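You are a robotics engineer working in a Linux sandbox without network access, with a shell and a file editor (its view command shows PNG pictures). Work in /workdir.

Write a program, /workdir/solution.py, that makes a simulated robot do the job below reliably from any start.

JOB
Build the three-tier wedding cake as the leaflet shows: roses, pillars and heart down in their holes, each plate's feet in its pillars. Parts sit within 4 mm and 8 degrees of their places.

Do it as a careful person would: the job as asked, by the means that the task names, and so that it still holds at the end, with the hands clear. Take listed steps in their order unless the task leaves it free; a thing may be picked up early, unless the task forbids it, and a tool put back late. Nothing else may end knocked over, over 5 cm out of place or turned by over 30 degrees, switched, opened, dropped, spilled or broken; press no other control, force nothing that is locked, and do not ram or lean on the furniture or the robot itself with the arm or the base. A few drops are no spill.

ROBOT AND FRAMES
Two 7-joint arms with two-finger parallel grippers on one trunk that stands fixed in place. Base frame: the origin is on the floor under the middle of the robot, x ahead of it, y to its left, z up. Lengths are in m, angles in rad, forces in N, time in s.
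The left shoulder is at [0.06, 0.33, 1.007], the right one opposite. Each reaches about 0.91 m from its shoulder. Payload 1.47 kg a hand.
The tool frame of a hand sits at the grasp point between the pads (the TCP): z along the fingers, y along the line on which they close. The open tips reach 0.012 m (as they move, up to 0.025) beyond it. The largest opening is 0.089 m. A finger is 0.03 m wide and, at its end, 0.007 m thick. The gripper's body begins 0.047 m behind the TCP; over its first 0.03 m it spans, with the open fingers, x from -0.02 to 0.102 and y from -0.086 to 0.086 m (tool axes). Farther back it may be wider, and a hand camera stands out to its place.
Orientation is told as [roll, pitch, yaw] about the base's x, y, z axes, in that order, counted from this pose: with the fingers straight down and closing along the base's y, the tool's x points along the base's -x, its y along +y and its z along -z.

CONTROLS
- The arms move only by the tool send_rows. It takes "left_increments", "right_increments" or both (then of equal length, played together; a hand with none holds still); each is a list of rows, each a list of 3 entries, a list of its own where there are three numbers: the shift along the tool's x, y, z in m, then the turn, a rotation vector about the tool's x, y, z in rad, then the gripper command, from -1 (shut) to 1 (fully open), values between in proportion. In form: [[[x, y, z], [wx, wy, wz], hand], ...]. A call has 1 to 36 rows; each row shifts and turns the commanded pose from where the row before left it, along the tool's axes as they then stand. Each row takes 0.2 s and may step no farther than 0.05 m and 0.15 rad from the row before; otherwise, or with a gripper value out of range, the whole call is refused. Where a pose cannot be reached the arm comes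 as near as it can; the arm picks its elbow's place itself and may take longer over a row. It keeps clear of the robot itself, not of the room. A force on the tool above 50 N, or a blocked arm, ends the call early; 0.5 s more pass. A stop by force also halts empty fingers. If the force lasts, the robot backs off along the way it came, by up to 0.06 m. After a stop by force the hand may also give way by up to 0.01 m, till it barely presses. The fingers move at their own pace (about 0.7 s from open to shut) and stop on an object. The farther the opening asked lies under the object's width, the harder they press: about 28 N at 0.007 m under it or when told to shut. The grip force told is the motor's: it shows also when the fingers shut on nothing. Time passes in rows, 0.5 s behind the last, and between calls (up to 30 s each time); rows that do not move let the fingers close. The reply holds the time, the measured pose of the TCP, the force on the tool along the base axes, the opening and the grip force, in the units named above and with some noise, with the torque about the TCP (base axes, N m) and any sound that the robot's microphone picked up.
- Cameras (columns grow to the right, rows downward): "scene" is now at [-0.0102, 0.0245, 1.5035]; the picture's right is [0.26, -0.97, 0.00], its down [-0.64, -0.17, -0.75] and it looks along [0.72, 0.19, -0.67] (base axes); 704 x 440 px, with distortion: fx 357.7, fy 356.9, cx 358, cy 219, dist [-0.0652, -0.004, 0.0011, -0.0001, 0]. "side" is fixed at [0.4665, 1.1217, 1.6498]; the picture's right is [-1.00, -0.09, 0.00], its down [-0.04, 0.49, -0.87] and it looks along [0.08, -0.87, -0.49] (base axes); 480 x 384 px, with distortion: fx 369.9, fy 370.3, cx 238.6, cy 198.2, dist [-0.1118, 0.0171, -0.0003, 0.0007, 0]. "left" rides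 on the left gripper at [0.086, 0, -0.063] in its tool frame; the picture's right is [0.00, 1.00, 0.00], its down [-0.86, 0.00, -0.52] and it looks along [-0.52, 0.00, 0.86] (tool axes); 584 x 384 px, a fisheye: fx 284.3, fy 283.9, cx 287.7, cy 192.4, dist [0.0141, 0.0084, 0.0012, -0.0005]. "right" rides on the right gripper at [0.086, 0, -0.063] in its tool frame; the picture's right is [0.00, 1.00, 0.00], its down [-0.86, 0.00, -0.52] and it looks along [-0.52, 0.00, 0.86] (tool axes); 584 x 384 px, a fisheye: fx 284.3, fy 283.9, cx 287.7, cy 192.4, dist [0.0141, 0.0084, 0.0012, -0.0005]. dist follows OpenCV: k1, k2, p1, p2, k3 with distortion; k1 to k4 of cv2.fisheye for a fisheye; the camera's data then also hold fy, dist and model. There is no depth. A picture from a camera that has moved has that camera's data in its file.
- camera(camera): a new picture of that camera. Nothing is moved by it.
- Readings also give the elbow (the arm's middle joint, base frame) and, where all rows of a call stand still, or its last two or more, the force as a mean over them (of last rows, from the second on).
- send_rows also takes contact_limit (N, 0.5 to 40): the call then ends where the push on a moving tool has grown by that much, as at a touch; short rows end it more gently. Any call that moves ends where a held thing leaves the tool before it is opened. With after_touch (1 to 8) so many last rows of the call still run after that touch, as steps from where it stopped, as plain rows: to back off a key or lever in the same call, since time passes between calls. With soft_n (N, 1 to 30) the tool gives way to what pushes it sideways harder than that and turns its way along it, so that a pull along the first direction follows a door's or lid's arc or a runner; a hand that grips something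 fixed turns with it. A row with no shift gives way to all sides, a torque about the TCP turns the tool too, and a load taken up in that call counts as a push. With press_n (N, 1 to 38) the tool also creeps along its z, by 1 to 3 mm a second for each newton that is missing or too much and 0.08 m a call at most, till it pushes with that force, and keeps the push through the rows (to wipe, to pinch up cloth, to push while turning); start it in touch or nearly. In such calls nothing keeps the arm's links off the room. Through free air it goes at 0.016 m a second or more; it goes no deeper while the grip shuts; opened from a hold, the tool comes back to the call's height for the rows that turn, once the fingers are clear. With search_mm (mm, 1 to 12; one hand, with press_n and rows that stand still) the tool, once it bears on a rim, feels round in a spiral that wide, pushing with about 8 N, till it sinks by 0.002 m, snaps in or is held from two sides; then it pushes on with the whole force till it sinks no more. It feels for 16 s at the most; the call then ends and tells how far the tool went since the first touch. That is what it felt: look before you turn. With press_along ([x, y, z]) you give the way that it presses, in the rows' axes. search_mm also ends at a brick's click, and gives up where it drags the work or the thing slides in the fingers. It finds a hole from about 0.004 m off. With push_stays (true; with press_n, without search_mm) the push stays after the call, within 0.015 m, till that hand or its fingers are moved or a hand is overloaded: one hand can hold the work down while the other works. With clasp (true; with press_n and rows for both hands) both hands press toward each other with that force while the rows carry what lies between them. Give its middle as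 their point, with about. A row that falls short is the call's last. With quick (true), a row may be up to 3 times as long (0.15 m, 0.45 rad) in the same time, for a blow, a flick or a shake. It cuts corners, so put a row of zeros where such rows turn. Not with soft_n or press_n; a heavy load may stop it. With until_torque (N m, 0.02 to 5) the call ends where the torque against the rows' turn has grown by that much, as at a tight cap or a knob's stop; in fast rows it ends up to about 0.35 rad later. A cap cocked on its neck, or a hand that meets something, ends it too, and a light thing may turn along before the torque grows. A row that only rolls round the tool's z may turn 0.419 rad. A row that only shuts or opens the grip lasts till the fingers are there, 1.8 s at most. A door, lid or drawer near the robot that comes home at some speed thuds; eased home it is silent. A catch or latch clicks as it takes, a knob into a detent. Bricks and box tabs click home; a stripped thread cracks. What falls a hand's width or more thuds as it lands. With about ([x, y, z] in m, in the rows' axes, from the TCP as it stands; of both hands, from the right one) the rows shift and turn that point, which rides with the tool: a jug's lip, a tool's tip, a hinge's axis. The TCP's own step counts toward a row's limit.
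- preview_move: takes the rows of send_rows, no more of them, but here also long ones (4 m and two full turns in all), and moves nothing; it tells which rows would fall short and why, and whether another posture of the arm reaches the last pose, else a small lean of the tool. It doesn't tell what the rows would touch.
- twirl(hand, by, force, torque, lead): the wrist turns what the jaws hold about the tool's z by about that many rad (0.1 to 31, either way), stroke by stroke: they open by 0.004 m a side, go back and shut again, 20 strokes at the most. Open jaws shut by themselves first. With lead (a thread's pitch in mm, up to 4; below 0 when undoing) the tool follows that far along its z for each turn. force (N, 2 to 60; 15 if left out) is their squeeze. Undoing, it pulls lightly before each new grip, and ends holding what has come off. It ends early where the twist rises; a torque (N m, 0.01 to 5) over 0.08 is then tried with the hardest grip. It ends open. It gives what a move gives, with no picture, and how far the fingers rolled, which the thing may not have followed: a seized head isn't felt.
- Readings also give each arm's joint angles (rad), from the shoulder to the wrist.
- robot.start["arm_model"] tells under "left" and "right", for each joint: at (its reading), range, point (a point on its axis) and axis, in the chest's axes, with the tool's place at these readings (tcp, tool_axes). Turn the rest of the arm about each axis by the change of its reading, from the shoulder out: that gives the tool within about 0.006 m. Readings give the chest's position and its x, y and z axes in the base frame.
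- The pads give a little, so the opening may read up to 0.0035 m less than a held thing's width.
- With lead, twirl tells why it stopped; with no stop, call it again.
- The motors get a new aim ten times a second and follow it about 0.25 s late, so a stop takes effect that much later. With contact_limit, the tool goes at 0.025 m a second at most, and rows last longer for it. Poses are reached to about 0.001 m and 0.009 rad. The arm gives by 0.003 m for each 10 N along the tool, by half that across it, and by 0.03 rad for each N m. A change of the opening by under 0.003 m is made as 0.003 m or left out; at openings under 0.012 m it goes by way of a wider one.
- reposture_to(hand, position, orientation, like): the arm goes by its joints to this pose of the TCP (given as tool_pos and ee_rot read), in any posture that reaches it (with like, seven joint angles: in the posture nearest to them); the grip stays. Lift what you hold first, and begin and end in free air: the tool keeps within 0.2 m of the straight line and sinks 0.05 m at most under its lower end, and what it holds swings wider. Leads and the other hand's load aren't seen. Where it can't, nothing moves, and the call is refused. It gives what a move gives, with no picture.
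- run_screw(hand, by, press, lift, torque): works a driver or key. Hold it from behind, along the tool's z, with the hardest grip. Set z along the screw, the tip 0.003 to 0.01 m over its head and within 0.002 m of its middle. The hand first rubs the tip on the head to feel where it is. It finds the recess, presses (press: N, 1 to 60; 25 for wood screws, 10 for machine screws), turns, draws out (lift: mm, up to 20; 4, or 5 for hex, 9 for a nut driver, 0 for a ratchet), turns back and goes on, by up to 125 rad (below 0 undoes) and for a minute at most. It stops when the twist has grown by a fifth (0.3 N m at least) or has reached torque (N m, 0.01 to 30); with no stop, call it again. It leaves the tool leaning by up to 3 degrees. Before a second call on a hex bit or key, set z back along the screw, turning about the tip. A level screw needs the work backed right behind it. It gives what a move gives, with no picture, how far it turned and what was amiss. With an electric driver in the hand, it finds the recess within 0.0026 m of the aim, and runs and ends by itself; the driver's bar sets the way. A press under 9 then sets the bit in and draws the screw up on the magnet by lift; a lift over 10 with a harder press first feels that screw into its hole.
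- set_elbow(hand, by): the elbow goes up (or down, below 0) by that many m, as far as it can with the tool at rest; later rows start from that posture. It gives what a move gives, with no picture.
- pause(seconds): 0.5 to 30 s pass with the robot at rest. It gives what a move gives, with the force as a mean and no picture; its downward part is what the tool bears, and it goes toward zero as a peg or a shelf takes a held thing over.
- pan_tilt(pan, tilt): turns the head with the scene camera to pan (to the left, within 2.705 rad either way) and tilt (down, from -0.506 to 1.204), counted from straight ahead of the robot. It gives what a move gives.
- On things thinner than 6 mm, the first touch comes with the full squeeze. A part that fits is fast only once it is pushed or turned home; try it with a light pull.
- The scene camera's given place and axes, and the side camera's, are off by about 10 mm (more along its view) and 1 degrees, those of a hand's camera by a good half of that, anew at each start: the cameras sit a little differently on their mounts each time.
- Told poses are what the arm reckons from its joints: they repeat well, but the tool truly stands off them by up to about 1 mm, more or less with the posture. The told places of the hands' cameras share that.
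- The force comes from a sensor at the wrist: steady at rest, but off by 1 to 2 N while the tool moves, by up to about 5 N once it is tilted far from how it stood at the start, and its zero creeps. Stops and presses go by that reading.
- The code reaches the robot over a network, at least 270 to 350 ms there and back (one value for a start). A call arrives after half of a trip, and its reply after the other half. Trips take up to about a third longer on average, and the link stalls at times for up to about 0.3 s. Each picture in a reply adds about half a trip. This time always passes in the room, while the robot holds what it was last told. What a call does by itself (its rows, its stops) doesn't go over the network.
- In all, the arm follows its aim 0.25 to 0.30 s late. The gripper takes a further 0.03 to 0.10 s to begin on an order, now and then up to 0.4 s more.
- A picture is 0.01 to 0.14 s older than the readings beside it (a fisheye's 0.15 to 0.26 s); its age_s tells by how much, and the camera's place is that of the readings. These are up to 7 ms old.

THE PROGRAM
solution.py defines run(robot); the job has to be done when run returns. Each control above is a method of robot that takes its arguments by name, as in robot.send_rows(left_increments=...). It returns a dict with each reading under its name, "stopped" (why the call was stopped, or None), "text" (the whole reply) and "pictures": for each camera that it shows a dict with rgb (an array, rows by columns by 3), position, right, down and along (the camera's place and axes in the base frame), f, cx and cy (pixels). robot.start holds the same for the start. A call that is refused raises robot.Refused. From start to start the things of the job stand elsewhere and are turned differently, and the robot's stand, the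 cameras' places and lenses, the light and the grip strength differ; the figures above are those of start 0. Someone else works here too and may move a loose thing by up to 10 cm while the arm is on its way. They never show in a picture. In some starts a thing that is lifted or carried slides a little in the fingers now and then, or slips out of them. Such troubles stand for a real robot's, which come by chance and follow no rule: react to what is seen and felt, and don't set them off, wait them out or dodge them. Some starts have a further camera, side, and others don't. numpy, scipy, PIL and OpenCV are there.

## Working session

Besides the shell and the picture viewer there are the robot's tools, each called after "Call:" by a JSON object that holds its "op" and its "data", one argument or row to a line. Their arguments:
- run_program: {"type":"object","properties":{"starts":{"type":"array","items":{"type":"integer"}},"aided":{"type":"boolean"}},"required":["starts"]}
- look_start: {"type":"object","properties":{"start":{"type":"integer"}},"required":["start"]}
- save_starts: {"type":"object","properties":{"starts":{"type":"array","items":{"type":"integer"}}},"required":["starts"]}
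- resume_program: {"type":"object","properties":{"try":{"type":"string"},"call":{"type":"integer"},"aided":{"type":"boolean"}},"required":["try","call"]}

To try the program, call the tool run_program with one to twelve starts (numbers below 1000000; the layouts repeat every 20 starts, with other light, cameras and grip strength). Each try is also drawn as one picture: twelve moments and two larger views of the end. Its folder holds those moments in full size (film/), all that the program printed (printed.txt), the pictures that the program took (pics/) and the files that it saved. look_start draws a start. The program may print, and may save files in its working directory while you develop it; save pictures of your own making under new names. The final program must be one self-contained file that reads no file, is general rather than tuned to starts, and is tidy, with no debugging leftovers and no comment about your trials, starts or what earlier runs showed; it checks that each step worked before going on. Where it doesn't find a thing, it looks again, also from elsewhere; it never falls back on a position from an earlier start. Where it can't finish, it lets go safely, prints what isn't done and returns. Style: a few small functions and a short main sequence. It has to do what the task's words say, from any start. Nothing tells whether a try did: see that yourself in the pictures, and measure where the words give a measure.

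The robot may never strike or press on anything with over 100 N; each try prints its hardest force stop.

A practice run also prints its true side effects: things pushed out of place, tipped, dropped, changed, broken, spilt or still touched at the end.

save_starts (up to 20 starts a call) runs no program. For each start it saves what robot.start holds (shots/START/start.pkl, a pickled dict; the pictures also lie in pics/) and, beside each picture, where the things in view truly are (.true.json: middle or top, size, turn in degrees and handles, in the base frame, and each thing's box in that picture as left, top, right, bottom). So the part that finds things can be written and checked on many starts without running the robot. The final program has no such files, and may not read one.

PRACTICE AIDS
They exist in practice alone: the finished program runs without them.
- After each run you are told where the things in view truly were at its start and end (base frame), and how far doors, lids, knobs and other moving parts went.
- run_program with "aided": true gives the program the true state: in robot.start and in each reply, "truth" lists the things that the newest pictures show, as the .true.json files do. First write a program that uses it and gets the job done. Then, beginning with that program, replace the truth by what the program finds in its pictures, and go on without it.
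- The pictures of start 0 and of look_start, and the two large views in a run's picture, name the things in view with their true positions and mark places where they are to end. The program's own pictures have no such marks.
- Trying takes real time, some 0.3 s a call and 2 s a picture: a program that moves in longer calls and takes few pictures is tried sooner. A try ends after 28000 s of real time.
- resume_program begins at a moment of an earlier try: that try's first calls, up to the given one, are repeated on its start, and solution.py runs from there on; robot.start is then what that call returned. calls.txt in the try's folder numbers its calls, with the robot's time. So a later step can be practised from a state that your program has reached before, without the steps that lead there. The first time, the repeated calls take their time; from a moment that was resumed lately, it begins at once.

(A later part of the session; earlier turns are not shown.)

Call:
{"op": "run_program", "data": {
  "starts": [130481,58762,904143,22964,377105,641826,83547,715288,49009,268730,555651,97372]
}}

```text
start 130481: the program ran to its end; ended at 797 s after 437 calls; force stops 0; side effects: none; picture: runs/090_start130481/film.png
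truly, at the start (base frame, m): bottom cake tier middle [0.775, 0.032, 0.779], turned -91.0 degrees; pink sugar rose middle [0.619, -0.371, 0.762], turned -91.0 degrees; pink sugar rose middle [0.62, -0.311, 0.762], turned -91.0 degrees; pink sugar rose middle [0.621, -0.251, 0.762], turned -91.0 degrees; pink sugar rose middle [0.622, -0.191, 0.762], turned -91.0 degrees; large red sugar rose middle [0.623, -0.131, 0.765], turned -91.0 degrees; long pillar middle [0.682, 0.208, 0.783], turned -91.0 degrees; long pillar middle [0.683, 0.27, 0.783], turned -91.0 degrees; long pillar middle [0.684, 0.332, 0.783], turned -91.0 degrees; long pillar middle [0.684, 0.394, 0.783], turned -91.0 degrees; middle cake tier middle [0.823, 0.296, 0.79], turned -91.0 degrees; small yellow sugar rose middle [0.689, -0.372, 0.76], turned -91.0 degrees; small yellow sugar rose middle [0.69, -0.312, 0.76], turned -91.0 degrees; small yellow sugar rose middle [0.691, -0.252, 0.76], turned -91.0 degrees; small yellow sugar rose middle [0.692, -0.192, 0.76], turned -91.0 degrees; short pillar middle [0.617, 0.209, 0.773], turned -91.0 degrees
truly, at the end (base frame, m): bottom cake tier middle [0.775, 0.032, 0.779], turned -91.0 degrees; pink sugar rose middle [0.696, 0.033, 0.822], turned -91.0 degrees; pink sugar rose middle [0.774, -0.047, 0.822], turned -91.0 degrees; pink sugar rose middle [0.776, 0.111, 0.822], turned -91.0 degrees; pink sugar rose middle [0.853, 0.031, 0.822], turned -91.0 degrees; large red sugar rose middle [0.775, 0.032, 0.825], turned -91.0 degrees; long pillar middle [0.811, -0.006, 0.843], turned -91.0 degrees; long pillar middle [0.812, 0.068, 0.843], turned -91.0 degrees; long pillar middle [0.737, -0.004, 0.843], turned -91.0 degrees; long pillar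 middle [0.739, 0.069, 0.843], turned -90.0 degrees; middle cake tier middle [0.774, 0.032, 0.913], turned -91.0 degrees; small yellow sugar rose middle [0.722, 0.034, 0.945], turned -91.0 degrees; small yellow sugar rose middle [0.773, -0.019, 0.945], turned -92.0 degrees; small yellow sugar rose middle [0.776, 0.085, 0.945], turned -91.0 degrees; short pillar middle [0.8, 0.006, 0.958], turned -84.0 degrees; short pillar middle [0.801, 0.057, 0.958], turned -91.0 degrees
The cake is built.

start 58762: the program ran to its end; ended at 829 s after 438 calls; force stops 0; side effects: none; picture: runs/090_start58762/film.png
truly, at the start (base frame, m): bottom cake tier middle [0.784, 0.051, 0.779], turned -88.0 degrees; pink sugar rose middle [0.645, -0.358, 0.762], turned -88.0 degrees; pink sugar rose middle [0.644, -0.298, 0.762], turned -88.0 degrees; pink sugar rose middle [0.642, -0.238, 0.762], turned -88.0 degrees; pink sugar rose middle [0.64, -0.178, 0.762], turned -88.0 degrees; large red sugar rose middle [0.639, -0.118, 0.765], turned -88.0 degrees; long pillar middle [0.684, 0.223, 0.783], turned -88.0 degrees; long pillar middle [0.682, 0.285, 0.783], turned -88.0 degrees; long pillar middle [0.68, 0.347, 0.783], turned -88.0 degrees; long pillar middle [0.679, 0.409, 0.783], turned -88.0 degrees; middle cake tier middle [0.821, 0.317, 0.79], turned -88.0 degrees; small yellow sugar rose middle [0.715, -0.356, 0.76], turned -88.0 degrees; small yellow sugar rose middle [0.714, -0.296, 0.76], turned -88.0 degrees; small yellow sugar rose middle [0.712, -0.236, 0.76], turned -88.0 degrees; small yellow sugar rose middle [0.71, -0.176, 0.76], turned -88.0 degrees; short pillar middle [0.619, 0.221, 0.773], turned -88.0 degrees
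truly, at the end (base frame, m): bottom cake tier middle [0.784, 0.051, 0.779], turned -88.0 degrees; pink sugar rose middle [0.705, 0.048, 0.822], turned -90.0 degrees; pink sugar rose middle [0.787, -0.028, 0.822], turned -92.0 degrees; pink sugar rose middle [0.782, 0.13, 0.822], turned -90.0 degrees; pink sugar rose middle [0.863, 0.053, 0.822], turned -88.0 degrees; large red sugar rose middle [0.784, 0.051, 0.825], turned -88.0 degrees; long pillar middle [0.822, 0.015, 0.843], turned -88.0 degrees; long pillar middle [0.82, 0.089, 0.843], turned -88.0 degrees; long pillar middle [0.749, 0.013, 0.843], turned -89.0 degrees; long pillar middle [0.746, 0.086, 0.843], turned -88.0 degrees; middle cake tier middle [0.785, 0.051, 0.913], turned -88.0 degrees; small yellow sugar rose middle [0.733, 0.048, 0.945], turned -89.0 degrees; small yellow sugar rose middle [0.786, -0.001, 0.945], turned -89.0 degrees; small yellow sugar rose middle [0.784, 0.103, 0.945], turned -88.0 degrees; small yellow sugar rose middle [0.836, 0.052, 0.945], turned -88.0 degrees; short pillar middle [0.812, 0.026, 0.958], turned -88.0 degrees
The cake is built.

start 904143: the program ran to its end; ended at 844 s after 438 calls; force stops 0; side effects: none; picture: runs/090_start904143/film.png
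truly, at the start (base frame, m): bottom cake tier middle [0.776, 0.03, 0.779], turned -92.0 degrees; pink sugar rose middle [0.614, -0.37, 0.762], turned -92.0 degrees; pink sugar rose middle [0.615, -0.31, 0.762], turned -92.0 degrees; pink sugar rose middle [0.617, -0.25, 0.762], turned -92.0 degrees; pink sugar rose middle [0.619, -0.19, 0.762], turned -92.0 degrees; large red sugar rose middle [0.621, -0.13, 0.765], turned -92.0 degrees; long pillar middle [0.686, 0.208, 0.783], turned -92.0 degrees; long pillar middle [0.688, 0.27, 0.783], turned -92.0 degrees; long pillar middle [0.69, 0.332, 0.783], turned -92.0 degrees; long pillar middle [0.692, 0.394, 0.783], turned -92.0 degrees; middle cake tier middle [0.829, 0.294, 0.79], turned -92.0 degrees; small yellow sugar rose middle [0.684, -0.372, 0.76], turned -92.0 degrees; small yellow sugar rose middle [0.685, -0.312, 0.76], turned -92.0 degrees; small yellow sugar rose middle [0.687, -0.252, 0.76], turned -92.0 degrees; small yellow sugar rose middle [0.689, -0.192, 0.76], turned -92.0 degrees; short pillar middle [0.621, 0.21, 0.773], turned -92.0 degrees
truly, at the end (base frame, m): bottom cake tier middle [0.776, 0.03, 0.779], turned -92.0 degrees; pink sugar rose middle [0.698, 0.033, 0.822], turned -92.0 degrees; pink sugar rose middle [0.774, -0.048, 0.822], turned -92.0 degrees; pink sugar rose middle [0.779, 0.109, 0.822], turned -92.0 degrees; pink sugar rose middle [0.855, 0.028, 0.822], turned -92.0 degrees; long pillar middle [0.812, -0.008, 0.843], turned -92.0 degrees; long pillar middle [0.814, 0.066, 0.843], turned -92.0 degrees; long pillar middle [0.738, -0.005, 0.843], turned -91.0 degrees; long pillar middle [0.74, 0.068, 0.843], turned -106.0 degrees; middle cake tier middle [0.776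, 0.03, 0.913], turned -92.0 degrees; small yellow sugar rose middle [0.725, 0.032, 0.945], turned -92.0 degrees; small yellow sugar rose middle [0.775, -0.022, 0.945], turned -92.0 degrees; small yellow sugar rose middle [0.778, 0.081, 0.945], turned -87.0 degrees; short pillar middle [0.801, 0.003, 0.958], turned -92.0 degrees; short pillar middle [0.803, 0.054, 0.958], turned -92.0 degrees; short pillar middle [0.751, 0.005, 0.958], turned -92.0 degrees
The cake is built.

start 22964: the program ran to its end; ended at 829 s after 440 calls; force stops 0; side effects: none; picture: runs/090_start22964/film.png
truly, at the start (base frame, m): bottom cake tier middle [0.777, 0.035, 0.779], turned -90.0 degrees; pink sugar rose middle [0.627, -0.37, 0.762], turned -90.0 degrees; pink sugar rose middle [0.627, -0.31, 0.762], turned -90.0 degrees; pink sugar rose middle [0.627, -0.25, 0.762], turned -90.0 degrees; pink sugar rose middle [0.627, -0.19, 0.762], turned -90.0 degrees; large red sugar rose middle [0.627, -0.13, 0.765], turned -90.0 degrees; long pillar middle [0.682, 0.21, 0.783], turned -90.0 degrees; long pillar middle [0.682, 0.272, 0.783], turned -90.0 degrees; long pillar middle [0.682, 0.334, 0.783], turned -90.0 degrees; long pillar middle [0.682, 0.396, 0.783], turned -90.0 degrees; middle cake tier middle [0.822, 0.3, 0.79], turned -90.0 degrees; small yellow sugar rose middle [0.697, -0.37, 0.76], turned -90.0 degrees; small yellow sugar rose middle [0.697, -0.31, 0.76], turned -90.0 degrees; small yellow sugar rose middle [0.697, -0.25, 0.76], turned -90.0 degrees; small yellow sugar rose middle [0.697, -0.19, 0.76], turned -90.0 degrees; short pillar middle [0.617, 0.21, 0.773], turned -90.0 degrees
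truly, at the end (base frame, m): bottom cake tier middle [0.777, 0.035, 0.779], turned -90.0 degrees; pink sugar rose middle [0.698, 0.034, 0.822], turned -91.0 degrees; pink sugar rose middle [0.777, -0.045, 0.822], turned -91.0 degrees; pink sugar rose middle [0.777, 0.113, 0.822], turned -92.0 degrees; pink sugar rose middle [0.857, 0.035, 0.822], turned -91.0 degrees; large red sugar rose middle [0.778, 0.035, 0.825], turned -90.0 degrees; long pillar middle [0.814, -0.002, 0.843], turned -97.0 degrees; long pillar middle [0.814, 0.071, 0.843], turned -90.0 degrees; long pillar middle [0.74, -0.002, 0.843], turned -90.0 degrees; long pillar middle [0.741, 0.072, 0.843], turned -90.0 degrees; middle cake tier middle [0.778, 0.035, 0.913], turned -91.0 degrees; small yellow sugar rose middle [0.726, 0.035, 0.945], turned -91.0 degrees; small yellow sugar rose middle [0.777, -0.017, 0.945], turned -91.0 degrees; small yellow sugar rose middle [0.779, 0.087, 0.945], turned -88.0 degrees; short pillar middle [0.803, 0.009, 0.958], turned -91.0 degrees; short pillar middle [0.803, 0.059, 0.958], turned -113.0 degrees
The cake is built.

start 377105: the program ran to its end; ended at 788 s after 443 calls; force stops 0; side effects: none; picture: runs/090_start377105/film.png
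truly, at the start (base frame, m): bottom cake tier middle [0.777, 0.035, 0.779], turned -90.0 degrees; pink sugar rose middle [0.627, -0.37, 0.762], turned -90.0 degrees; pink sugar rose middle [0.627, -0.31, 0.762], turned -90.0 degrees; pink sugar rose middle [0.627, -0.25, 0.762], turned -90.0 degrees; pink sugar rose middle [0.627, -0.19, 0.762], turned -90.0 degrees; large red sugar rose middle [0.627, -0.13, 0.765], turned -90.0 degrees; long pillar middle [0.682, 0.21, 0.783], turned -90.0 degrees; long pillar middle [0.682, 0.272, 0.783], turned -90.0 degrees; long pillar middle [0.682, 0.334, 0.783], turned -90.0 degrees; long pillar middle [0.682, 0.396, 0.783], turned -90.0 degrees; middle cake tier middle [0.822, 0.3, 0.79], turned -90.0 degrees; small yellow sugar rose middle [0.697, -0.37, 0.76], turned -90.0 degrees; small yellow sugar rose middle [0.697, -0.31, 0.76], turned -90.0 degrees; small yellow sugar rose middle [0.697, -0.25, 0.76], turned -90.0 degrees; small yellow sugar rose middle [0.697, -0.19, 0.76], turned -90.0 degrees; short pillar middle [0.617, 0.21, 0.773], turned -90.0 degrees
truly, at the end (base frame, m): bottom cake tier middle [0.777, 0.035, 0.779], turned -90.0 degrees; pink sugar rose middle [0.699, 0.036, 0.822], turned -90.0 degrees; pink sugar rose middle [0.777, -0.043, 0.822], turned -90.0 degrees; pink sugar rose middle [0.777, 0.115, 0.822], turned -90.0 degrees; pink sugar rose middle [0.856, 0.036, 0.822], turned -91.0 degrees; large red sugar rose middle [0.778, 0.036, 0.825], turned -90.0 degrees; long pillar middle [0.814, -0.001, 0.843], turned -90.0 degrees; long pillar middle [0.814, 0.072, 0.843], turned -90.0 degrees; long pillar middle [0.74, -0.002, 0.843], turned -90.0 degrees; long pillar middle [0.74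, 0.072, 0.843], turned -90.0 degrees; middle cake tier middle [0.777, 0.036, 0.913], turned -90.0 degrees; small yellow sugar rose middle [0.725, 0.035, 0.945], turned -91.0 degrees; small yellow sugar rose middle [0.778, -0.015, 0.945], turned -90.0 degrees; small yellow sugar rose middle [0.777, 0.088, 0.945], turned -88.0 degrees; short pillar middle [0.803, 0.01, 0.958], turned -90.0 degrees; short pillar middle [0.803, 0.061, 0.958], turned -90.0 degrees
The cake is built.

start 641826: the program ran to its end; ended at 793 s after 437 calls; force stops 0; side effects: none; picture: runs/090_start641826/film.png
truly, at the start (base frame, m): bottom cake tier middle [0.777, 0.03, 0.779], turned -89.0 degrees; pink sugar rose middle [0.631, -0.376, 0.762], turned -89.0 degrees; pink sugar rose middle [0.631, -0.316, 0.762], turned -89.0 degrees; pink sugar rose middle [0.63, -0.256, 0.762], turned -89.0 degrees; pink sugar rose middle [0.63, -0.196, 0.762], turned -89.0 degrees; large red sugar rose middle [0.629, -0.136, 0.765], turned -89.0 degrees; long pillar middle [0.681, 0.205, 0.783], turned -89.0 degrees; long pillar middle [0.68, 0.267, 0.783], turned -89.0 degrees; long pillar middle [0.68, 0.329, 0.783], turned -89.0 degrees; long pillar middle [0.679, 0.391, 0.783], turned -89.0 degrees; middle cake tier middle [0.82, 0.296, 0.79], turned -89.0 degrees; small yellow sugar rose middle [0.701, -0.375, 0.76], turned -89.0 degrees; small yellow sugar rose middle [0.701, -0.315, 0.76], turned -89.0 degrees; small yellow sugar rose middle [0.7, -0.255, 0.76], turned -89.0 degrees; small yellow sugar rose middle [0.7, -0.195, 0.76], turned -89.0 degrees; short pillar middle [0.616, 0.204, 0.773], turned -89.0 degrees
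truly, at the end (base frame, m): bottom cake tier middle [0.778, 0.03, 0.779], turned -89.0 degrees; pink sugar rose middle [0.699, 0.03, 0.822], turned -90.0 degrees; pink sugar rose middle [0.778, -0.048, 0.822], turned -90.0 degrees; pink sugar rose middle [0.777, 0.11, 0.822], turned -90.0 degrees; pink sugar rose middle [0.857, 0.032, 0.822], turned -90.0 degrees; large red sugar rose middle [0.777, 0.031, 0.825], turned -89.0 degrees; long pillar middle [0.815, -0.006, 0.843], turned -89.0 degrees; long pillar middle [0.814, 0.068, 0.843], turned -89.0 degrees; long pillar middle [0.741, -0.006, 0.843], turned -90.0 degrees; long pillar middle [0.74, 0.067, 0.843], turned -90.0 degrees; middle cake tier middle [0.778, 0.032, 0.913], turned -89.0 degrees; small yellow sugar rose middle [0.726, 0.031, 0.945], turned -89.0 degrees; small yellow sugar rose middle [0.779, -0.02, 0.945], turned -89.0 degrees; small yellow sugar rose middle [0.778, 0.084, 0.945], turned -89.0 degrees; small yellow sugar rose middle [0.83, 0.033, 0.945], turned -89.0 degrees; short pillar middle [0.805, 0.006, 0.958], turned -89.0 degrees
The cake is built.

start 83547: the program ran to its end; ended at 812 s after 438 calls; force stops 0; side effects: none; picture: runs/090_start83547/film.png
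truly, at the start (base frame, m): bottom cake tier middle [0.783, 0.051, 0.779], turned -89.0 degrees; pink sugar rose middle [0.64, -0.357, 0.762], turned -89.0 degrees; pink sugar rose middle [0.639, -0.297, 0.762], turned -89.0 degrees; pink sugar rose middle [0.638, -0.237, 0.762], turned -89.0 degrees; pink sugar rose middle [0.637, -0.177, 0.762], turned -89.0 degrees; large red sugar rose middle [0.636, -0.117, 0.765], turned -89.0 degrees; long pillar middle [0.684, 0.224, 0.783], turned -89.0 degrees; long pillar middle [0.683, 0.286, 0.783], turned -89.0 degrees; long pillar middle [0.682, 0.348, 0.783], turned -89.0 degrees; long pillar middle [0.681, 0.41, 0.783], turned -89.0 degrees; middle cake tier middle [0.822, 0.316, 0.79], turned -89.0 degrees; small yellow sugar rose middle [0.71, -0.356, 0.76], turned -89.0 degrees; small yellow sugar rose middle [0.709, -0.296, 0.76], turned -89.0 degrees; small yellow sugar rose middle [0.708, -0.236, 0.76], turned -89.0 degrees; small yellow sugar rose middle [0.707, -0.176, 0.76], turned -89.0 degrees; short pillar middle [0.619, 0.222, 0.773], turned -89.0 degrees
truly, at the end (base frame, m): bottom cake tier middle [0.783, 0.051, 0.779], turned -89.0 degrees; pink sugar rose middle [0.704, 0.049, 0.822], turned -91.0 degrees; pink sugar rose middle [0.784, -0.028, 0.822], turned -89.0 degrees; pink sugar rose middle [0.782, 0.13, 0.822], turned -89.0 degrees; pink sugar rose middle [0.862, 0.053, 0.822], turned -89.0 degrees; large red sugar rose middle [0.783, 0.051, 0.825], turned -89.0 degrees; long pillar middle [0.821, 0.014, 0.843], turned -89.0 degrees; long pillar middle [0.819, 0.088, 0.843], turned -90.0 degrees; long pillar middle [0.747, 0.013, 0.843], turned -90.0 degrees; long pillar middle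 [0.745, 0.087, 0.843], turned -88.0 degrees; middle cake tier middle [0.783, 0.051, 0.913], turned -89.0 degrees; small yellow sugar rose middle [0.731, 0.051, 0.945], turned -90.0 degrees; small yellow sugar rose middle [0.784, -0.002, 0.945], turned -90.0 degrees; small yellow sugar rose middle [0.783, 0.103, 0.945], turned -89.0 degrees; short pillar middle [0.809, 0.025, 0.958], turned -89.0 degrees; short pillar middle [0.808, 0.076, 0.958], turned -89.0 degrees
The cake is built.

start 715288: the program ran to its end; ended at 814 s after 440 calls; force stops 0; side effects: none; picture: runs/090_start715288/film.png
truly, at the start (base frame, m): bottom cake tier middle [0.775, 0.047, 0.779], turned -90.0 degrees; pink sugar rose middle [0.626, -0.358, 0.762], turned -90.0 degrees; pink sugar rose middle [0.626, -0.298, 0.762], turned -90.0 degrees; pink sugar rose middle [0.626, -0.238, 0.762], turned -90.0 degrees; pink sugar rose middle [0.626, -0.178, 0.762], turned -90.0 degrees; large red sugar rose middle [0.625, -0.118, 0.765], turned -90.0 degrees; long pillar middle [0.679, 0.222, 0.783], turned -90.0 degrees; long pillar middle [0.679, 0.284, 0.783], turned -90.0 degrees; long pillar middle [0.679, 0.346, 0.783], turned -90.0 degrees; long pillar middle [0.679, 0.408, 0.783], turned -90.0 degrees; middle cake tier middle [0.819, 0.312, 0.79], turned -90.0 degrees; small yellow sugar rose middle [0.696, -0.358, 0.76], turned -90.0 degrees; small yellow sugar rose middle [0.696, -0.298, 0.76], turned -90.0 degrees; small yellow sugar rose middle [0.696, -0.238, 0.76], turned -90.0 degrees; small yellow sugar rose middle [0.696, -0.178, 0.76], turned -90.0 degrees; short pillar middle [0.614, 0.222, 0.773], turned -90.0 degrees
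truly, at the end (base frame, m): bottom cake tier middle [0.775, 0.047, 0.779], turned -90.0 degrees; pink sugar rose middle [0.696, 0.048, 0.822], turned -90.0 degrees; pink sugar rose middle [0.775, -0.032, 0.822], turned -90.0 degrees; pink sugar rose middle [0.775, 0.126, 0.822], turned -90.0 degrees; pink sugar rose middle [0.854, 0.048, 0.822], turned -90.0 degrees; large red sugar rose middle [0.775, 0.047, 0.825], turned -90.0 degrees; long pillar middle [0.812, 0.01, 0.843], turned -90.0 degrees; long pillar middle [0.812, 0.084, 0.843], turned -90.0 degrees; long pillar middle [0.739, 0.01, 0.843], turned -90.0 degrees; long pillar middle [0.738, 0.084, 0.843], turned -90.0 degrees; middle cake tier middle [0.776, 0.047, 0.913], turned -90.0 degrees; small yellow sugar rose middle [0.724, 0.047, 0.945], turned -90.0 degrees; small yellow sugar rose middle [0.776, -0.005, 0.945], turned -90.0 degrees; small yellow sugar rose middle [0.776, 0.099, 0.945], turned -89.0 degrees; short pillar middle [0.802, 0.021, 0.958], turned -90.0 degrees; short pillar middle [0.802, 0.072, 0.958], turned -90.0 degrees
The cake is built.

start 49009: the program ran to its end; ended at 831 s after 445 calls; force stops 0; side effects: none; picture: runs/090_start49009/film.png
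truly, at the start (base frame, m): bottom cake tier middle [0.782, 0.03, 0.779], turned -91.0 degrees; pink sugar rose middle [0.624, -0.372, 0.762], turned -91.0 degrees; pink sugar rose middle [0.625, -0.312, 0.762], turned -91.0 degrees; pink sugar rose middle [0.626, -0.252, 0.762], turned -91.0 degrees; pink sugar rose middle [0.627, -0.192, 0.762], turned -91.0 degrees; large red sugar rose middle [0.629, -0.132, 0.765], turned -91.0 degrees; long pillar middle [0.691, 0.206, 0.783], turned -91.0 degrees; long pillar middle [0.692, 0.268, 0.783], turned -91.0 degrees; long pillar middle [0.693, 0.33, 0.783], turned -91.0 degrees; long pillar middle [0.695, 0.392, 0.783], turned -91.0 degrees; middle cake tier middle [0.833, 0.294, 0.79], turned -91.0 degrees; small yellow sugar rose middle [0.694, -0.374, 0.76], turned -91.0 degrees; small yellow sugar rose middle [0.695, -0.314, 0.76], turned -91.0 degrees; small yellow sugar rose middle [0.696, -0.254, 0.76], turned -91.0 degrees; small yellow sugar rose middle [0.697, -0.194, 0.76], turned -91.0 degrees; short pillar middle [0.626, 0.208, 0.773], turned -91.0 degrees
truly, at the end (base frame, m): bottom cake tier middle [0.782, 0.03, 0.779], turned -91.0 degrees; pink sugar rose middle [0.703, 0.032, 0.822], turned -91.0 degrees; pink sugar rose middle [0.781, -0.049, 0.822], turned -91.0 degrees; pink sugar rose middle [0.784, 0.109, 0.822], turned -92.0 degrees; pink sugar rose middle [0.861, 0.029, 0.822], turned -95.0 degrees; large red sugar rose middle [0.782, 0.03, 0.825], turned -91.0 degrees; long pillar middle [0.819, -0.008, 0.843], turned -91.0 degrees; long pillar middle [0.82, 0.066, 0.843], turned -91.0 degrees; long pillar middle [0.745, -0.006, 0.843], turned -92.0 degrees; long pillar middle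 [0.747, 0.068, 0.843], turned -92.0 degrees; middle cake tier middle [0.783, 0.031, 0.913], turned -92.0 degrees; small yellow sugar rose middle [0.731, 0.033, 0.945], turned -90.0 degrees; small yellow sugar rose middle [0.781, -0.021, 0.945], turned -91.0 degrees; small yellow sugar rose middle [0.784, 0.083, 0.945], turned -91.0 degrees; small yellow sugar rose middle [0.834, 0.029, 0.945], turned -94.0 degrees; short pillar middle [0.808, 0.004, 0.958], turned -91.0 degrees
The cake is built.

start 268730: the program ran to its end; ended at 785 s after 437 calls; force stops 0; side effects: none; picture: runs/090_start268730/film.png
truly, at the start (base frame, m): bottom cake tier middle [0.781, 0.055, 0.779], turned -89.0 degrees; pink sugar rose middle [0.637, -0.353, 0.762], turned -89.0 degrees; pink sugar rose middle [0.636, -0.293, 0.762], turned -89.0 degrees; pink sugar rose middle [0.636, -0.233, 0.762], turned -89.0 degrees; pink sugar rose middle [0.635, -0.173, 0.762], turned -89.0 degrees; large red sugar rose middle [0.634, -0.113, 0.765], turned -89.0 degrees; long pillar middle [0.683, 0.228, 0.783], turned -89.0 degrees; long pillar middle [0.682, 0.29, 0.783], turned -89.0 degrees; long pillar middle [0.681, 0.352, 0.783], turned -89.0 degrees; long pillar middle [0.68, 0.414, 0.783], turned -89.0 degrees; middle cake tier middle [0.822, 0.32, 0.79], turned -89.0 degrees; small yellow sugar rose middle [0.707, -0.352, 0.76], turned -89.0 degrees; small yellow sugar rose middle [0.706, -0.292, 0.76], turned -89.0 degrees; small yellow sugar rose middle [0.706, -0.232, 0.76], turned -89.0 degrees; small yellow sugar rose middle [0.705, -0.172, 0.76], turned -89.0 degrees; short pillar middle [0.618, 0.227, 0.773], turned -89.0 degrees
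truly, at the end (base frame, m): bottom cake tier middle [0.781, 0.055, 0.779], turned -89.0 degrees; pink sugar rose middle [0.703, 0.053, 0.822], turned -89.0 degrees; pink sugar rose middle [0.783, -0.024, 0.822], turned -90.0 degrees; pink sugar rose middle [0.779, 0.133, 0.822], turned -90.0 degrees; pink sugar rose middle [0.861, 0.056, 0.822], turned -89.0 degrees; large red sugar rose middle [0.782, 0.055, 0.825], turned -89.0 degrees; long pillar middle [0.819, 0.018, 0.843], turned -89.0 degrees; long pillar middle [0.818, 0.092, 0.843], turned -90.0 degrees; long pillar middle [0.745, 0.017, 0.843], turned -89.0 degrees; long pillar middle [0.744, 0.09, 0.843], turned -89.0 degrees; middle cake tier middle [0.782, 0.054, 0.913], turned -89.0 degrees; small yellow sugar rose middle [0.73, 0.053, 0.945], turned -89.0 degrees; small yellow sugar rose middle [0.784, 0.002, 0.945], turned -89.0 degrees; small yellow sugar rose middle [0.781, 0.106, 0.945], turned -88.0 degrees; short pillar middle [0.809, 0.028, 0.958], turned -87.0 degrees; short pillar middle [0.807, 0.079, 0.958], turned -89.0 degrees
The cake is built.

start 555651: the program ran to its end; ended at 802 s after 446 calls; force stops 0; side effects: none; picture: runs/090_start555651/film.png
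truly, at the start (base frame, m): bottom cake tier middle [0.778, 0.051, 0.779], turned -91.0 degrees; pink sugar rose middle [0.625, -0.353, 0.762], turned -91.0 degrees; pink sugar rose middle [0.625, -0.293, 0.762], turned -91.0 degrees; pink sugar rose middle [0.626, -0.233, 0.762], turned -91.0 degrees; pink sugar rose middle [0.626, -0.173, 0.762], turned -91.0 degrees; large red sugar rose middle [0.627, -0.113, 0.765], turned -91.0 degrees; long pillar middle [0.685, 0.227, 0.783], turned -91.0 degrees; long pillar middle [0.686, 0.289, 0.783], turned -91.0 degrees; long pillar middle [0.686, 0.351, 0.783], turned -91.0 degrees; long pillar middle [0.687, 0.413, 0.783], turned -91.0 degrees; middle cake tier middle [0.826, 0.315, 0.79], turned -91.0 degrees; small yellow sugar rose middle [0.695, -0.354, 0.76], turned -91.0 degrees; small yellow sugar rose middle [0.695, -0.294, 0.76], turned -91.0 degrees; small yellow sugar rose middle [0.696, -0.234, 0.76], turned -91.0 degrees; small yellow sugar rose middle [0.696, -0.174, 0.76], turned -91.0 degrees; short pillar middle [0.62, 0.227, 0.773], turned -91.0 degrees
truly, at the end (base frame, m): bottom cake tier middle [0.778, 0.051, 0.779], turned -91.0 degrees; pink sugar rose middle [0.699, 0.052, 0.822], turned -90.0 degrees; pink sugar rose middle [0.778, -0.028, 0.822], turned -92.0 degrees; pink sugar rose middle [0.779, 0.13, 0.822], turned -94.0 degrees; pink sugar rose middle [0.858, 0.049, 0.822], turned -91.0 degrees; large red sugar rose middle [0.779, 0.051, 0.825], turned -85.0 degrees; long pillar middle [0.815, 0.013, 0.843], turned -90.0 degrees; long pillar middle [0.816, 0.087, 0.843], turned -97.0 degrees; long pillar middle [0.742, 0.014, 0.843], turned -91.0 degrees; long pillar middle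 [0.742, 0.087, 0.843], turned -91.0 degrees; middle cake tier middle [0.779, 0.05, 0.913], turned -91.0 degrees; small yellow sugar rose middle [0.726, 0.051, 0.945], turned -92.0 degrees; small yellow sugar rose middle [0.779, -0.003, 0.945], turned -90.0 degrees; small yellow sugar rose middle [0.779, 0.101, 0.945], turned -87.0 degrees; short pillar middle [0.805, 0.024, 0.958], turned -90.0 degrees; short pillar middle [0.805, 0.074, 0.958], turned -89.0 degrees
The cake is built.

start 97372: the program ran to its end; ended at 807 s after 448 calls; force stops 0; side effects: none; picture: runs/090_start97372/film.png
truly, at the start (base frame, m): bottom cake tier middle [0.782, 0.041, 0.779], turned -92.0 degrees; pink sugar rose middle [0.619, -0.359, 0.762], turned -92.0 degrees; pink sugar rose middle [0.621, -0.299, 0.762], turned -92.0 degrees; pink sugar rose middle [0.623, -0.239, 0.762], turned -92.0 degrees; pink sugar rose middle [0.625, -0.179, 0.762], turned -92.0 degrees; large red sugar rose middle [0.627, -0.119, 0.765], turned -92.0 degrees; long pillar middle [0.693, 0.219, 0.783], turned -92.0 degrees; long pillar middle [0.695, 0.281, 0.783], turned -92.0 degrees; long pillar middle [0.697, 0.343, 0.783], turned -92.0 degrees; long pillar middle [0.699, 0.405, 0.783], turned -92.0 degrees; middle cake tier middle [0.836, 0.304, 0.79], turned -92.0 degrees; small yellow sugar rose middle [0.689, -0.361, 0.76], turned -92.0 degrees; small yellow sugar rose middle [0.691, -0.302, 0.76], turned -92.0 degrees; small yellow sugar rose middle [0.693, -0.242, 0.76], turned -92.0 degrees; small yellow sugar rose middle [0.695, -0.182, 0.76], turned -92.0 degrees; short pillar middle [0.628, 0.221, 0.773], turned -92.0 degrees
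truly, at the end (base frame, m): bottom cake tier middle [0.782, 0.041, 0.779], turned -92.0 degrees; pink sugar rose middle [0.704, 0.044, 0.822], turned -92.0 degrees; pink sugar rose middle [0.78, -0.038, 0.822], turned -92.0 degrees; pink sugar rose middle [0.786, 0.12, 0.822], turned -92.0 degrees; pink sugar rose middle [0.862, 0.038, 0.822], turned -92.0 degrees; large red sugar rose middle [0.783, 0.041, 0.825], turned -92.0 degrees; long pillar middle [0.818, 0.003, 0.843], turned -92.0 degrees; long pillar middle [0.821, 0.077, 0.843], turned -92.0 degrees; long pillar middle [0.745, 0.005, 0.843], turned -92.0 degrees; long pillar middle [0.747, 0.078, 0.843], turned -94.0 degrees; middle cake tier middle [0.783, 0.041, 0.913], turned -92.0 degrees; small yellow sugar rose middle [0.731, 0.042, 0.945], turned -92.0 degrees; small yellow sugar rose middle [0.782, -0.011, 0.945], turned -92.0 degrees; small yellow sugar rose middle [0.784, 0.093, 0.945], turned -91.0 degrees; short pillar middle [0.808, 0.014, 0.958], turned -91.0 degrees; short pillar middle [0.809, 0.065, 0.958], turned -92.0 degrees
The cake is built.
```

```bash
cd /workdir && cp dev/try_e.py dev/final_e.py && cat dev/ends.py dev/endcheck.py | head -120; python dev/ends.py 090; python dev/endcheck.py 090
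```

```text
import sys,glob,cv2,numpy as np
ds=sorted(glob.glob('/workdir/runs/%s_start*'%sys.argv[1]), key=lambda d:int(d.split('start')[1]))
tiles=[]
for d in ds:
    im=cv2.imread(sorted(glob.glob(d+'/film/*'))[-1]); h,w=im.shape[:2]
    c=im[int(.02*h):int(.74*h),int(.26*w):int(.66*w)]
    c=cv2.resize(c,(400,int(400*c.shape[0]/c.shape[1])),interpolation=cv2.INTER_CUBIC)
    c=np.clip(c*(210/np.percentile(c,99)),0,255).astype(np.uint8)
    cv2.putText(c,d.split('_')[-1],(4,18),0,0.6,(0,255,255),2); tiles.append(c)
while len(tiles)%4: tiles.append(tiles[0]*0)
cv2.imwrite('/workdir/dev/m.png',np.vstack([np.hstack(tiles[i:i+4]) for i in range(0,len(tiles),4)])); print(h,w)
import sys; sys.path.insert(0,'/workdir/dev')
from recal import *
from multiprocessing import Pool
S.log=lambda *a:0
def last(run,h):
    f=sorted(glob.glob(f'/workdir/runs/{run}/pics/*_{h.name}.png'))[-1].split('/')[-1][:-4]
    v=load_pic(run,f); v.hand=h; v.tool=tool(v.picture); return v
def job(run):
    sc=Scene(); L,_=recal(run,'left',sc); R,_=recal(run,'right',sc); b=sc.tiers[BOTTOM]
    goal=Tier(TOP,b.at+(LONG.height+MIDDLE.height+SHORT.height+TOP.height)*UP,b.yaw)
    t=measure_tier(last(run,L),goal); p,y=centre_peg(last(run,R),HEART,goal.at)
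    return '%-16s top off %s mm, turn %.1f | heart off %s mm, turn %.1f'%(run,((t.at-goal.at)[:2]*1e3).round(1),np.degrees(t.yaw-b.yaw),((p-goal.at)[:2]*1e3).round(1),np.degrees(y-b.yaw))
if __name__=='__main__':
    print('\n'.join(Pool(2).map(job,[d.split('/')[-1] for d in sorted(glob.glob('/workdir/runs/%s_*'%sys.argv[1]))])))
400 640
090_start130481  top off [-1.4 -0.5] mm, turn -0.3 | heart off [-0.4 -0.5] mm, turn -0.4
090_start22964   top off [-0.4 -0.1] mm, turn -0.0 | heart off [ 0.5 -0.9] mm, turn -0.4
090_start268730  top off [-0.8 -0.7] mm, turn 0.0 | heart off [ 1.4 -2.7] mm, turn -0.2
090_start377105  top off [-0.4  0.7] mm, turn 0.4 | heart off [ 0.6 -0.1] mm, turn 0.4
090_start49009   top off [0.1 1.9] mm, turn -0.5 | heart off [0.6 2. ] mm, turn -0.3
090_start555651  top off [-0.7 -1.4] mm, turn -0.1 | heart off [ 0.3 -2.2] mm, turn -0.2
090_start58762   top off [ 0.  -0.6] mm, turn 0.1 | heart off [ 1.1 -1.9] mm, turn 0.0
090_start641826  top off [0.1 0.8] mm, turn 0.4 | heart off [ 1.6 -0.3] mm, turn 0.6
090_start715288  top off [-0.2 -0.5] mm, turn -0.0 | heart off [ 0.7 -1.4] mm, turn -0.4
090_start83547   top off [-1.9 -0. ] mm, turn -1.0 | heart off [-0.1 -1.9] mm, turn -1.1
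090_start904143  top off [-0.2 -0.1] mm, turn -0.5 | heart off [ 0.8 -1.4] mm, turn -0.6
090_start97372   top off [-0.7 -0.8] mm, turn 0.4 | heart off [ 0.6 -1.6] mm, turn 0.4
```

View /workdir/dev/m.png

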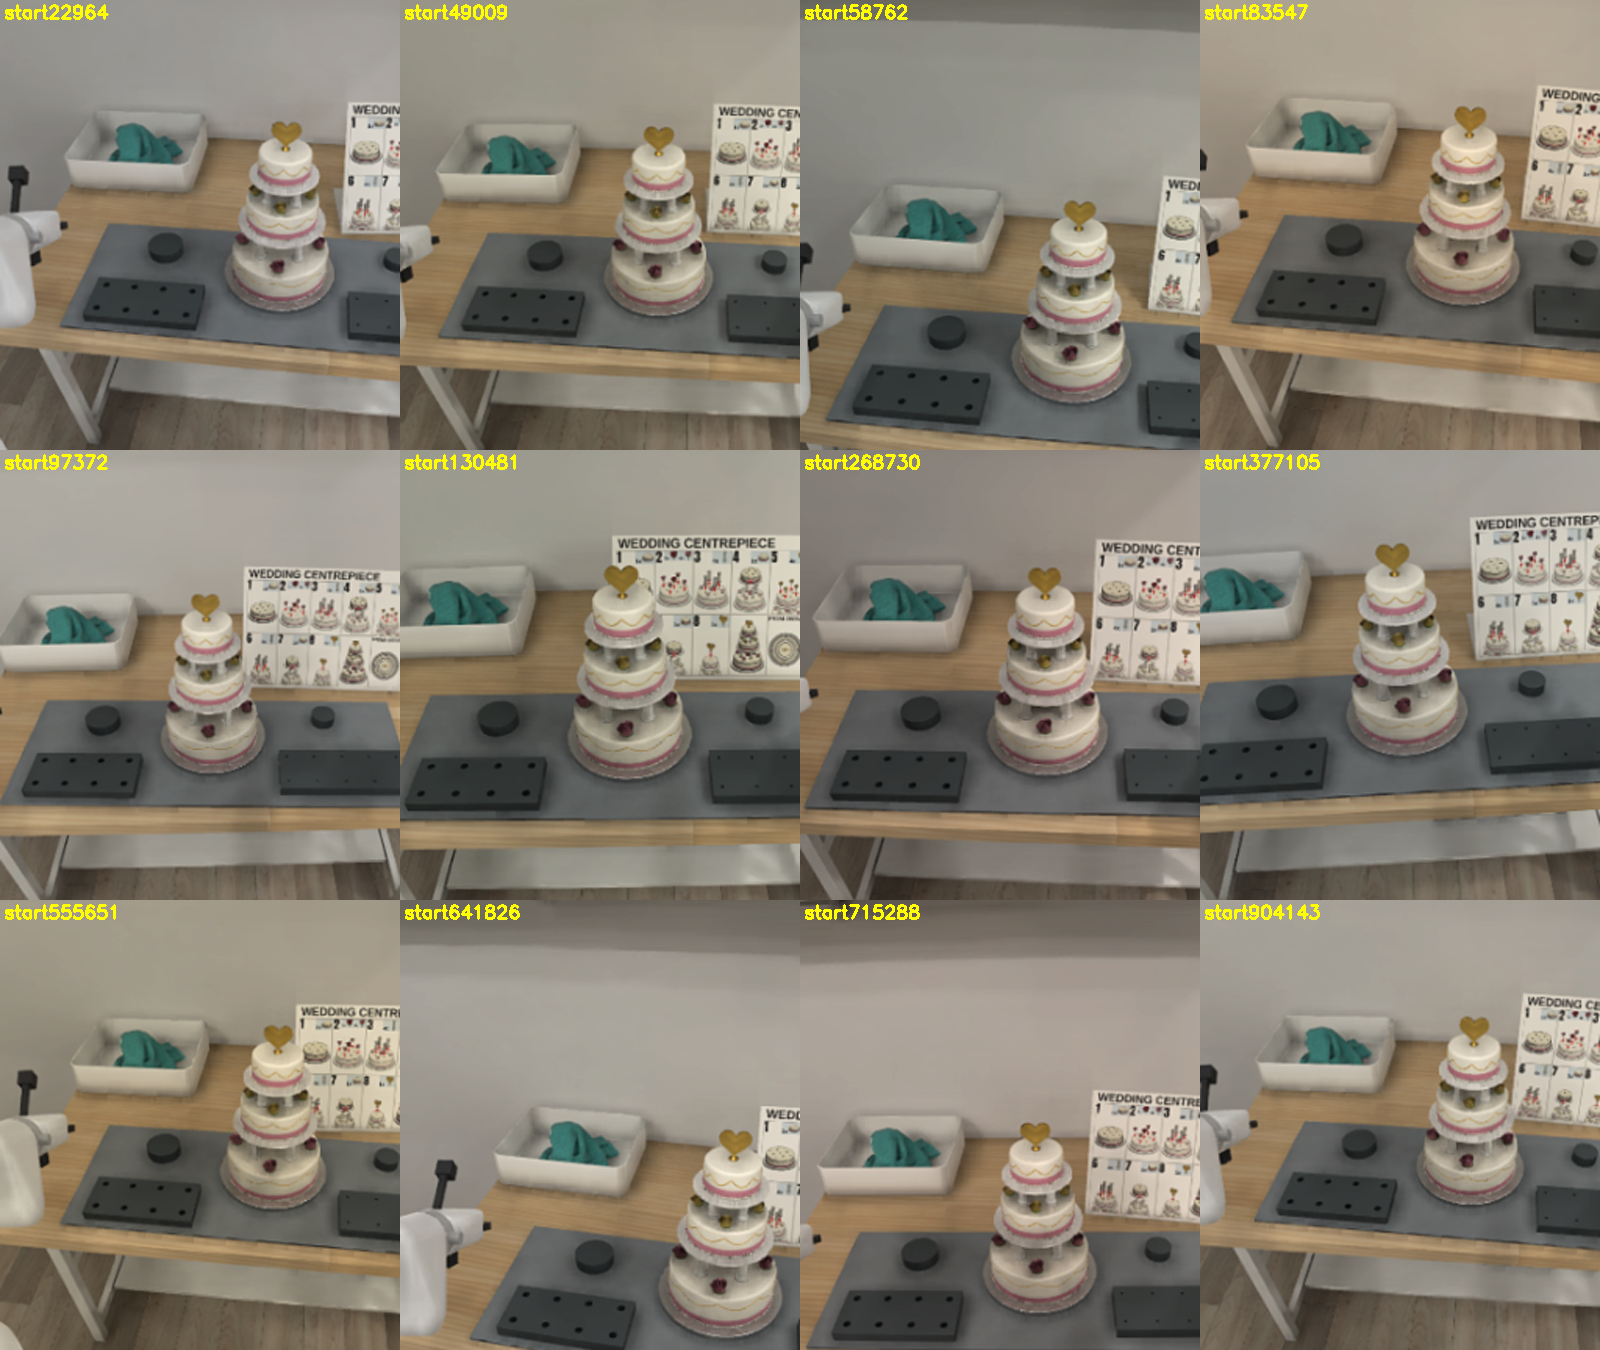

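```bash
cd /workdir && ls runs | sed 's/_.*//' | uniq -c | awk '{printf "%s:%s ", $2, $1}'; echo; grep -H "Trouble" runs/*/printed.txt | sed 's/runs\///; s/\/printed.txt//' | awk -F: '{k=$1; $1=""; a[k]=a[k] " |" substr($0,11,70)} END{for(k in a) print k, substr(a[k],1,210)}' | sort | tail -60; ls runs/090_start22964 | head; cat dev/audit.py | head -60
```

```text
002:1 003:1 004:1 005:1 006:1 007:1 008:2 009:2 010:8 011:3 012:3 013:6 014:6 015:2 016:3 017:4 018:3 019:2 020:2 021:2 022:1 023:3 024:2 025:12 026:1 027:12 028:1 029:12 030:8 031:6 032:8 033:1 034:1 035:1 036:1 037:10 038:1 039:1 040:1 041:1 042:1 043:1 044:1 045:1 046:1 047:1 048:1 049:1 050:1 051:1 052:4 053:4 054:1 055:1 056:1 057:4 058:12 059:1 060:3 061:6 062:12 063:2 064:1 065:1 066:1 067:1 068:2 069:1 070:12 071:1 072:1 073:1 074:1 075:1 076:2 077:1 078:1 079:1 080:1 081:1 082:1 083:1 084:1 085:1 086:1 087:1 088:2 089:1 090:12 
013_start7  | Trouble(f"the {self.name} arm did not arrive ({stopped or 'out of rea |>.Trouble  the left arm did not arrive (stopped in row 6 (left hand)  
014_start3  | Trouble(f"the {self.name} arm did not arrive ({stopped or 'out of rea |>.Trouble  the left arm did not arrive (out of reach)
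014_start7  | Trouble(f"the {self.name} arm did not arrive ({stopped or 'out of rea |>.Trouble  the left arm did not arrive (stopped in row 1 (left hand)  
014_start9  | Trouble(f"the {self.name} arm did not arrive ({stopped or 'out of rea |>.Trouble  the left arm did not arrive (out of reach)
015_start0  | Trouble(f"the {self.name} arm did not arrive ({stopped or 'out of rea |>.Trouble  the left arm did not arrive (out of reach)
015_start9  | Trouble(f"the {self.name} arm did not arrive ({stopped or 'out of rea |>.Trouble  the left arm did not arrive (out of reach)
027_start35  |the left arm did not arrive (out of reach) |the left arm did not arrive (out of reach) |the top tier's feet did not go into the pillars |the top tier's feet did not go into the pillars |the right arm did not 
037_start88883  |the right arm did not arrive (stopped in row 8 (right hand)  the held  |the right arm did not arrive (stopped in row 1 (right hand)  the arm w |the top tier was not found |the top tier was not found |the top 
047_start88883  |practice drop |the top tier lies too low for the fingers |the top tier lies too low for the fingers |the top tier lies too low for the fingers |the top tier lies too low for the fingers |the top tier lies too
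048_start88883  |practice drop
049_start88883  |practice drop |practice put back |the right arm did not arrive (stopped in row 4 (right hand)  the held  |the top tier lies too low for the fingers |the top tier lies too low for the fingers |the top tier lie
051_start88883  | Trouble(f"the {self.name} arm did not arrive ({stopped or 'out of rea |>.Trouble  the right arm did not arrive (out of reach)
052_start70  |; Trouble  the left arm was stopped (stopped (left hand)  the force on
052_start72  | m 12.5/3; m 11.4/5; t 13.3/-2; t 12.7/1; Trouble  the right arm did n
053_start74  | m 12.4/-1; Trouble  the left arm did not arrive (out of reach) |the middle tier is not held firmly
053_start75  |m 12.9/2; m 13.4/1; t 7.7/-3; t 12.7/1; t 11.5/-6; t 5.9/-11; t 11.5/-
057_start76  | Trouble  the middle tier is not held firmly
058_start123450  |the bottom tier's holes are not where they were |the middle tier's holes are not where they were |the middle tier's holes are not where they were |the middle tier's holes are not where they were |the middle t
058_start471105  |the middle tier is not held firmly
068_start264805  |the right arm did not arrive (stopped in row 6 (right hand)  the held  |the top tier lies too low for the fingers |the top tier lies too low for the fingers |the top tier lies too low for the fingers |the top
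070_start186240  |the right arm did not arrive (out of reach) |no hand can bring the pink rose to its hole |the pink rose did not go into its hole |no hand can bring the pink rose to its hole |the pink rose did not go into its
074_start186240  | Trouble(f"the {self.name} arm did not arrive ({stopped or 'out of rea |>.Trouble  the left arm did not arrive (out of reach)
076_start186240  |practice  check of the pink rose |practice  check of the short pillar |practice  check of the heart
076_start27342  |practice  check of the pink rose |practice  check of the short pillar |practice  check of the heart
088_start186240  |the left arm did not arrive (stopped in row 10 (left hand)  the held t |the middle tier lies too low for the fingers |the middle tier lies too low for the fingers |the middle tier lies too low for the fingers
088_start58321  |practice  put back the middle tier |practice  put back the top tier
calls.txt
film
film.png
pics
printed.txt
solution.py
import sys,re,glob,collections,numpy as np
D=collections.defaultdict(list)
def nums(s): return [float(x) for x in re.findall(r'-?\d+\.?\d*(?:e-?\d+)?',s)]
files=[f for r in sys.argv[1:] for f in sorted(glob.glob('/workdir/runs/%s_*/log.txt'%r))]
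for f in files:
    tag=f.split('/')[-2].replace('start',''); ctx='survey'; nb=0
    for l in open(f):
        if l.startswith('=== '): ctx=' '.join(l.split('[')[0].split()[2:]); nb=0
        A=lambda k,v:D[k].append((v,tag))
        m=re.search(r' q \[([^]]*)\]',l)
        if m:
            q=nums(m.group(1)); A('elbow '+ctx,q[3])
            e=nums(re.search(r'err \[([^]]*)\]',l).group(1))
            if 'stopped' not in l: A('err '+ctx,np.linalg.norm(e))
        if l.startswith('blob'):
            k=re.match(r'blob ([a-z ]+) ',l).group(1); v=nums(l); A('share '+k,v[0])
            if len(v)>2: A('off '+k+(' put' if nb else ' pick'),np.hypot(v[1],v[2]))
            nb+=1
        if l.startswith('socket '):
            v=nums(l); A('socket value '+ctx,v[0]); A('off '+ctx+(' put' if nb else ' pick'),np.hypot(v[1],v[2])); nb+=1
        if l.startswith('sockets'): v=nums(l); A('sockets value '+ctx,v[0]); A('sockets shift '+ctx,np.hypot(v[1],v[2]))
        if l.startswith('fingertips'): A('fingertips',nums(l)[0])
        if l.startswith('search'): A('search '+re.match(r'search ([a-z ]+) ',l).group(1),nums(l)[0])
        if l.startswith('plan'): v=nums(l); A('room pick '+ctx,v[3]); A('room put '+ctx,v[4]); A('turn '+ctx,abs(v[1]-v[2]))
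        if l.startswith('refresh'): v=nums(l); A('refresh n '+ctx,v[0]); A('refresh shift '+ctx,np.hypot(v[1],v[2]))
        if l.startswith('try'): v=nums(l); A('probe offset '+ctx,np.hypot(v[0],v[1]))
        if l.startswith('tier down'): A('tier down '+ctx,nums(l)[0])
        if l.startswith('tier error'): A('tier error '+ctx,np.linalg.norm(nums(l)))
        if l.startswith('garland'): A('garland',nums(l)[0]*1e3)
        if l.startswith('route falls'): A('route short '+ctx,nums(l)[0]*1e3)
        if l.startswith('REFUSED'): A('refused '+ctx,1)
        if ' mount ' in l: A('mount n',nums(l.split(' n ')[1])[0]); A('mount rms',nums(l.split('rms')[1])[0])
print(len(files),'logs')
for k in sorted(D):
    v=sorted(D[k]); a=np.array([x for x,_ in v])
    low=k.split()[0] in('elbow','socket','sockets','fingertips','search','room','garland') and 'shift' not in k or k.startswith(('refresh n','mount n'))
    both=k.startswith('share')
    s='%-28s n=%-5d med %6.2f '%(k,len(a),np.median(a))
    if low or both: s+=' min '+' '.join('%.2f'%x for x in a[:3])+' (%s)'%v[0][1]
    if not low: s+=' max '+' '.join('%.2f'%x for x in a[-3:])+' (%s)'%v[-1][1]
    print(s)
```

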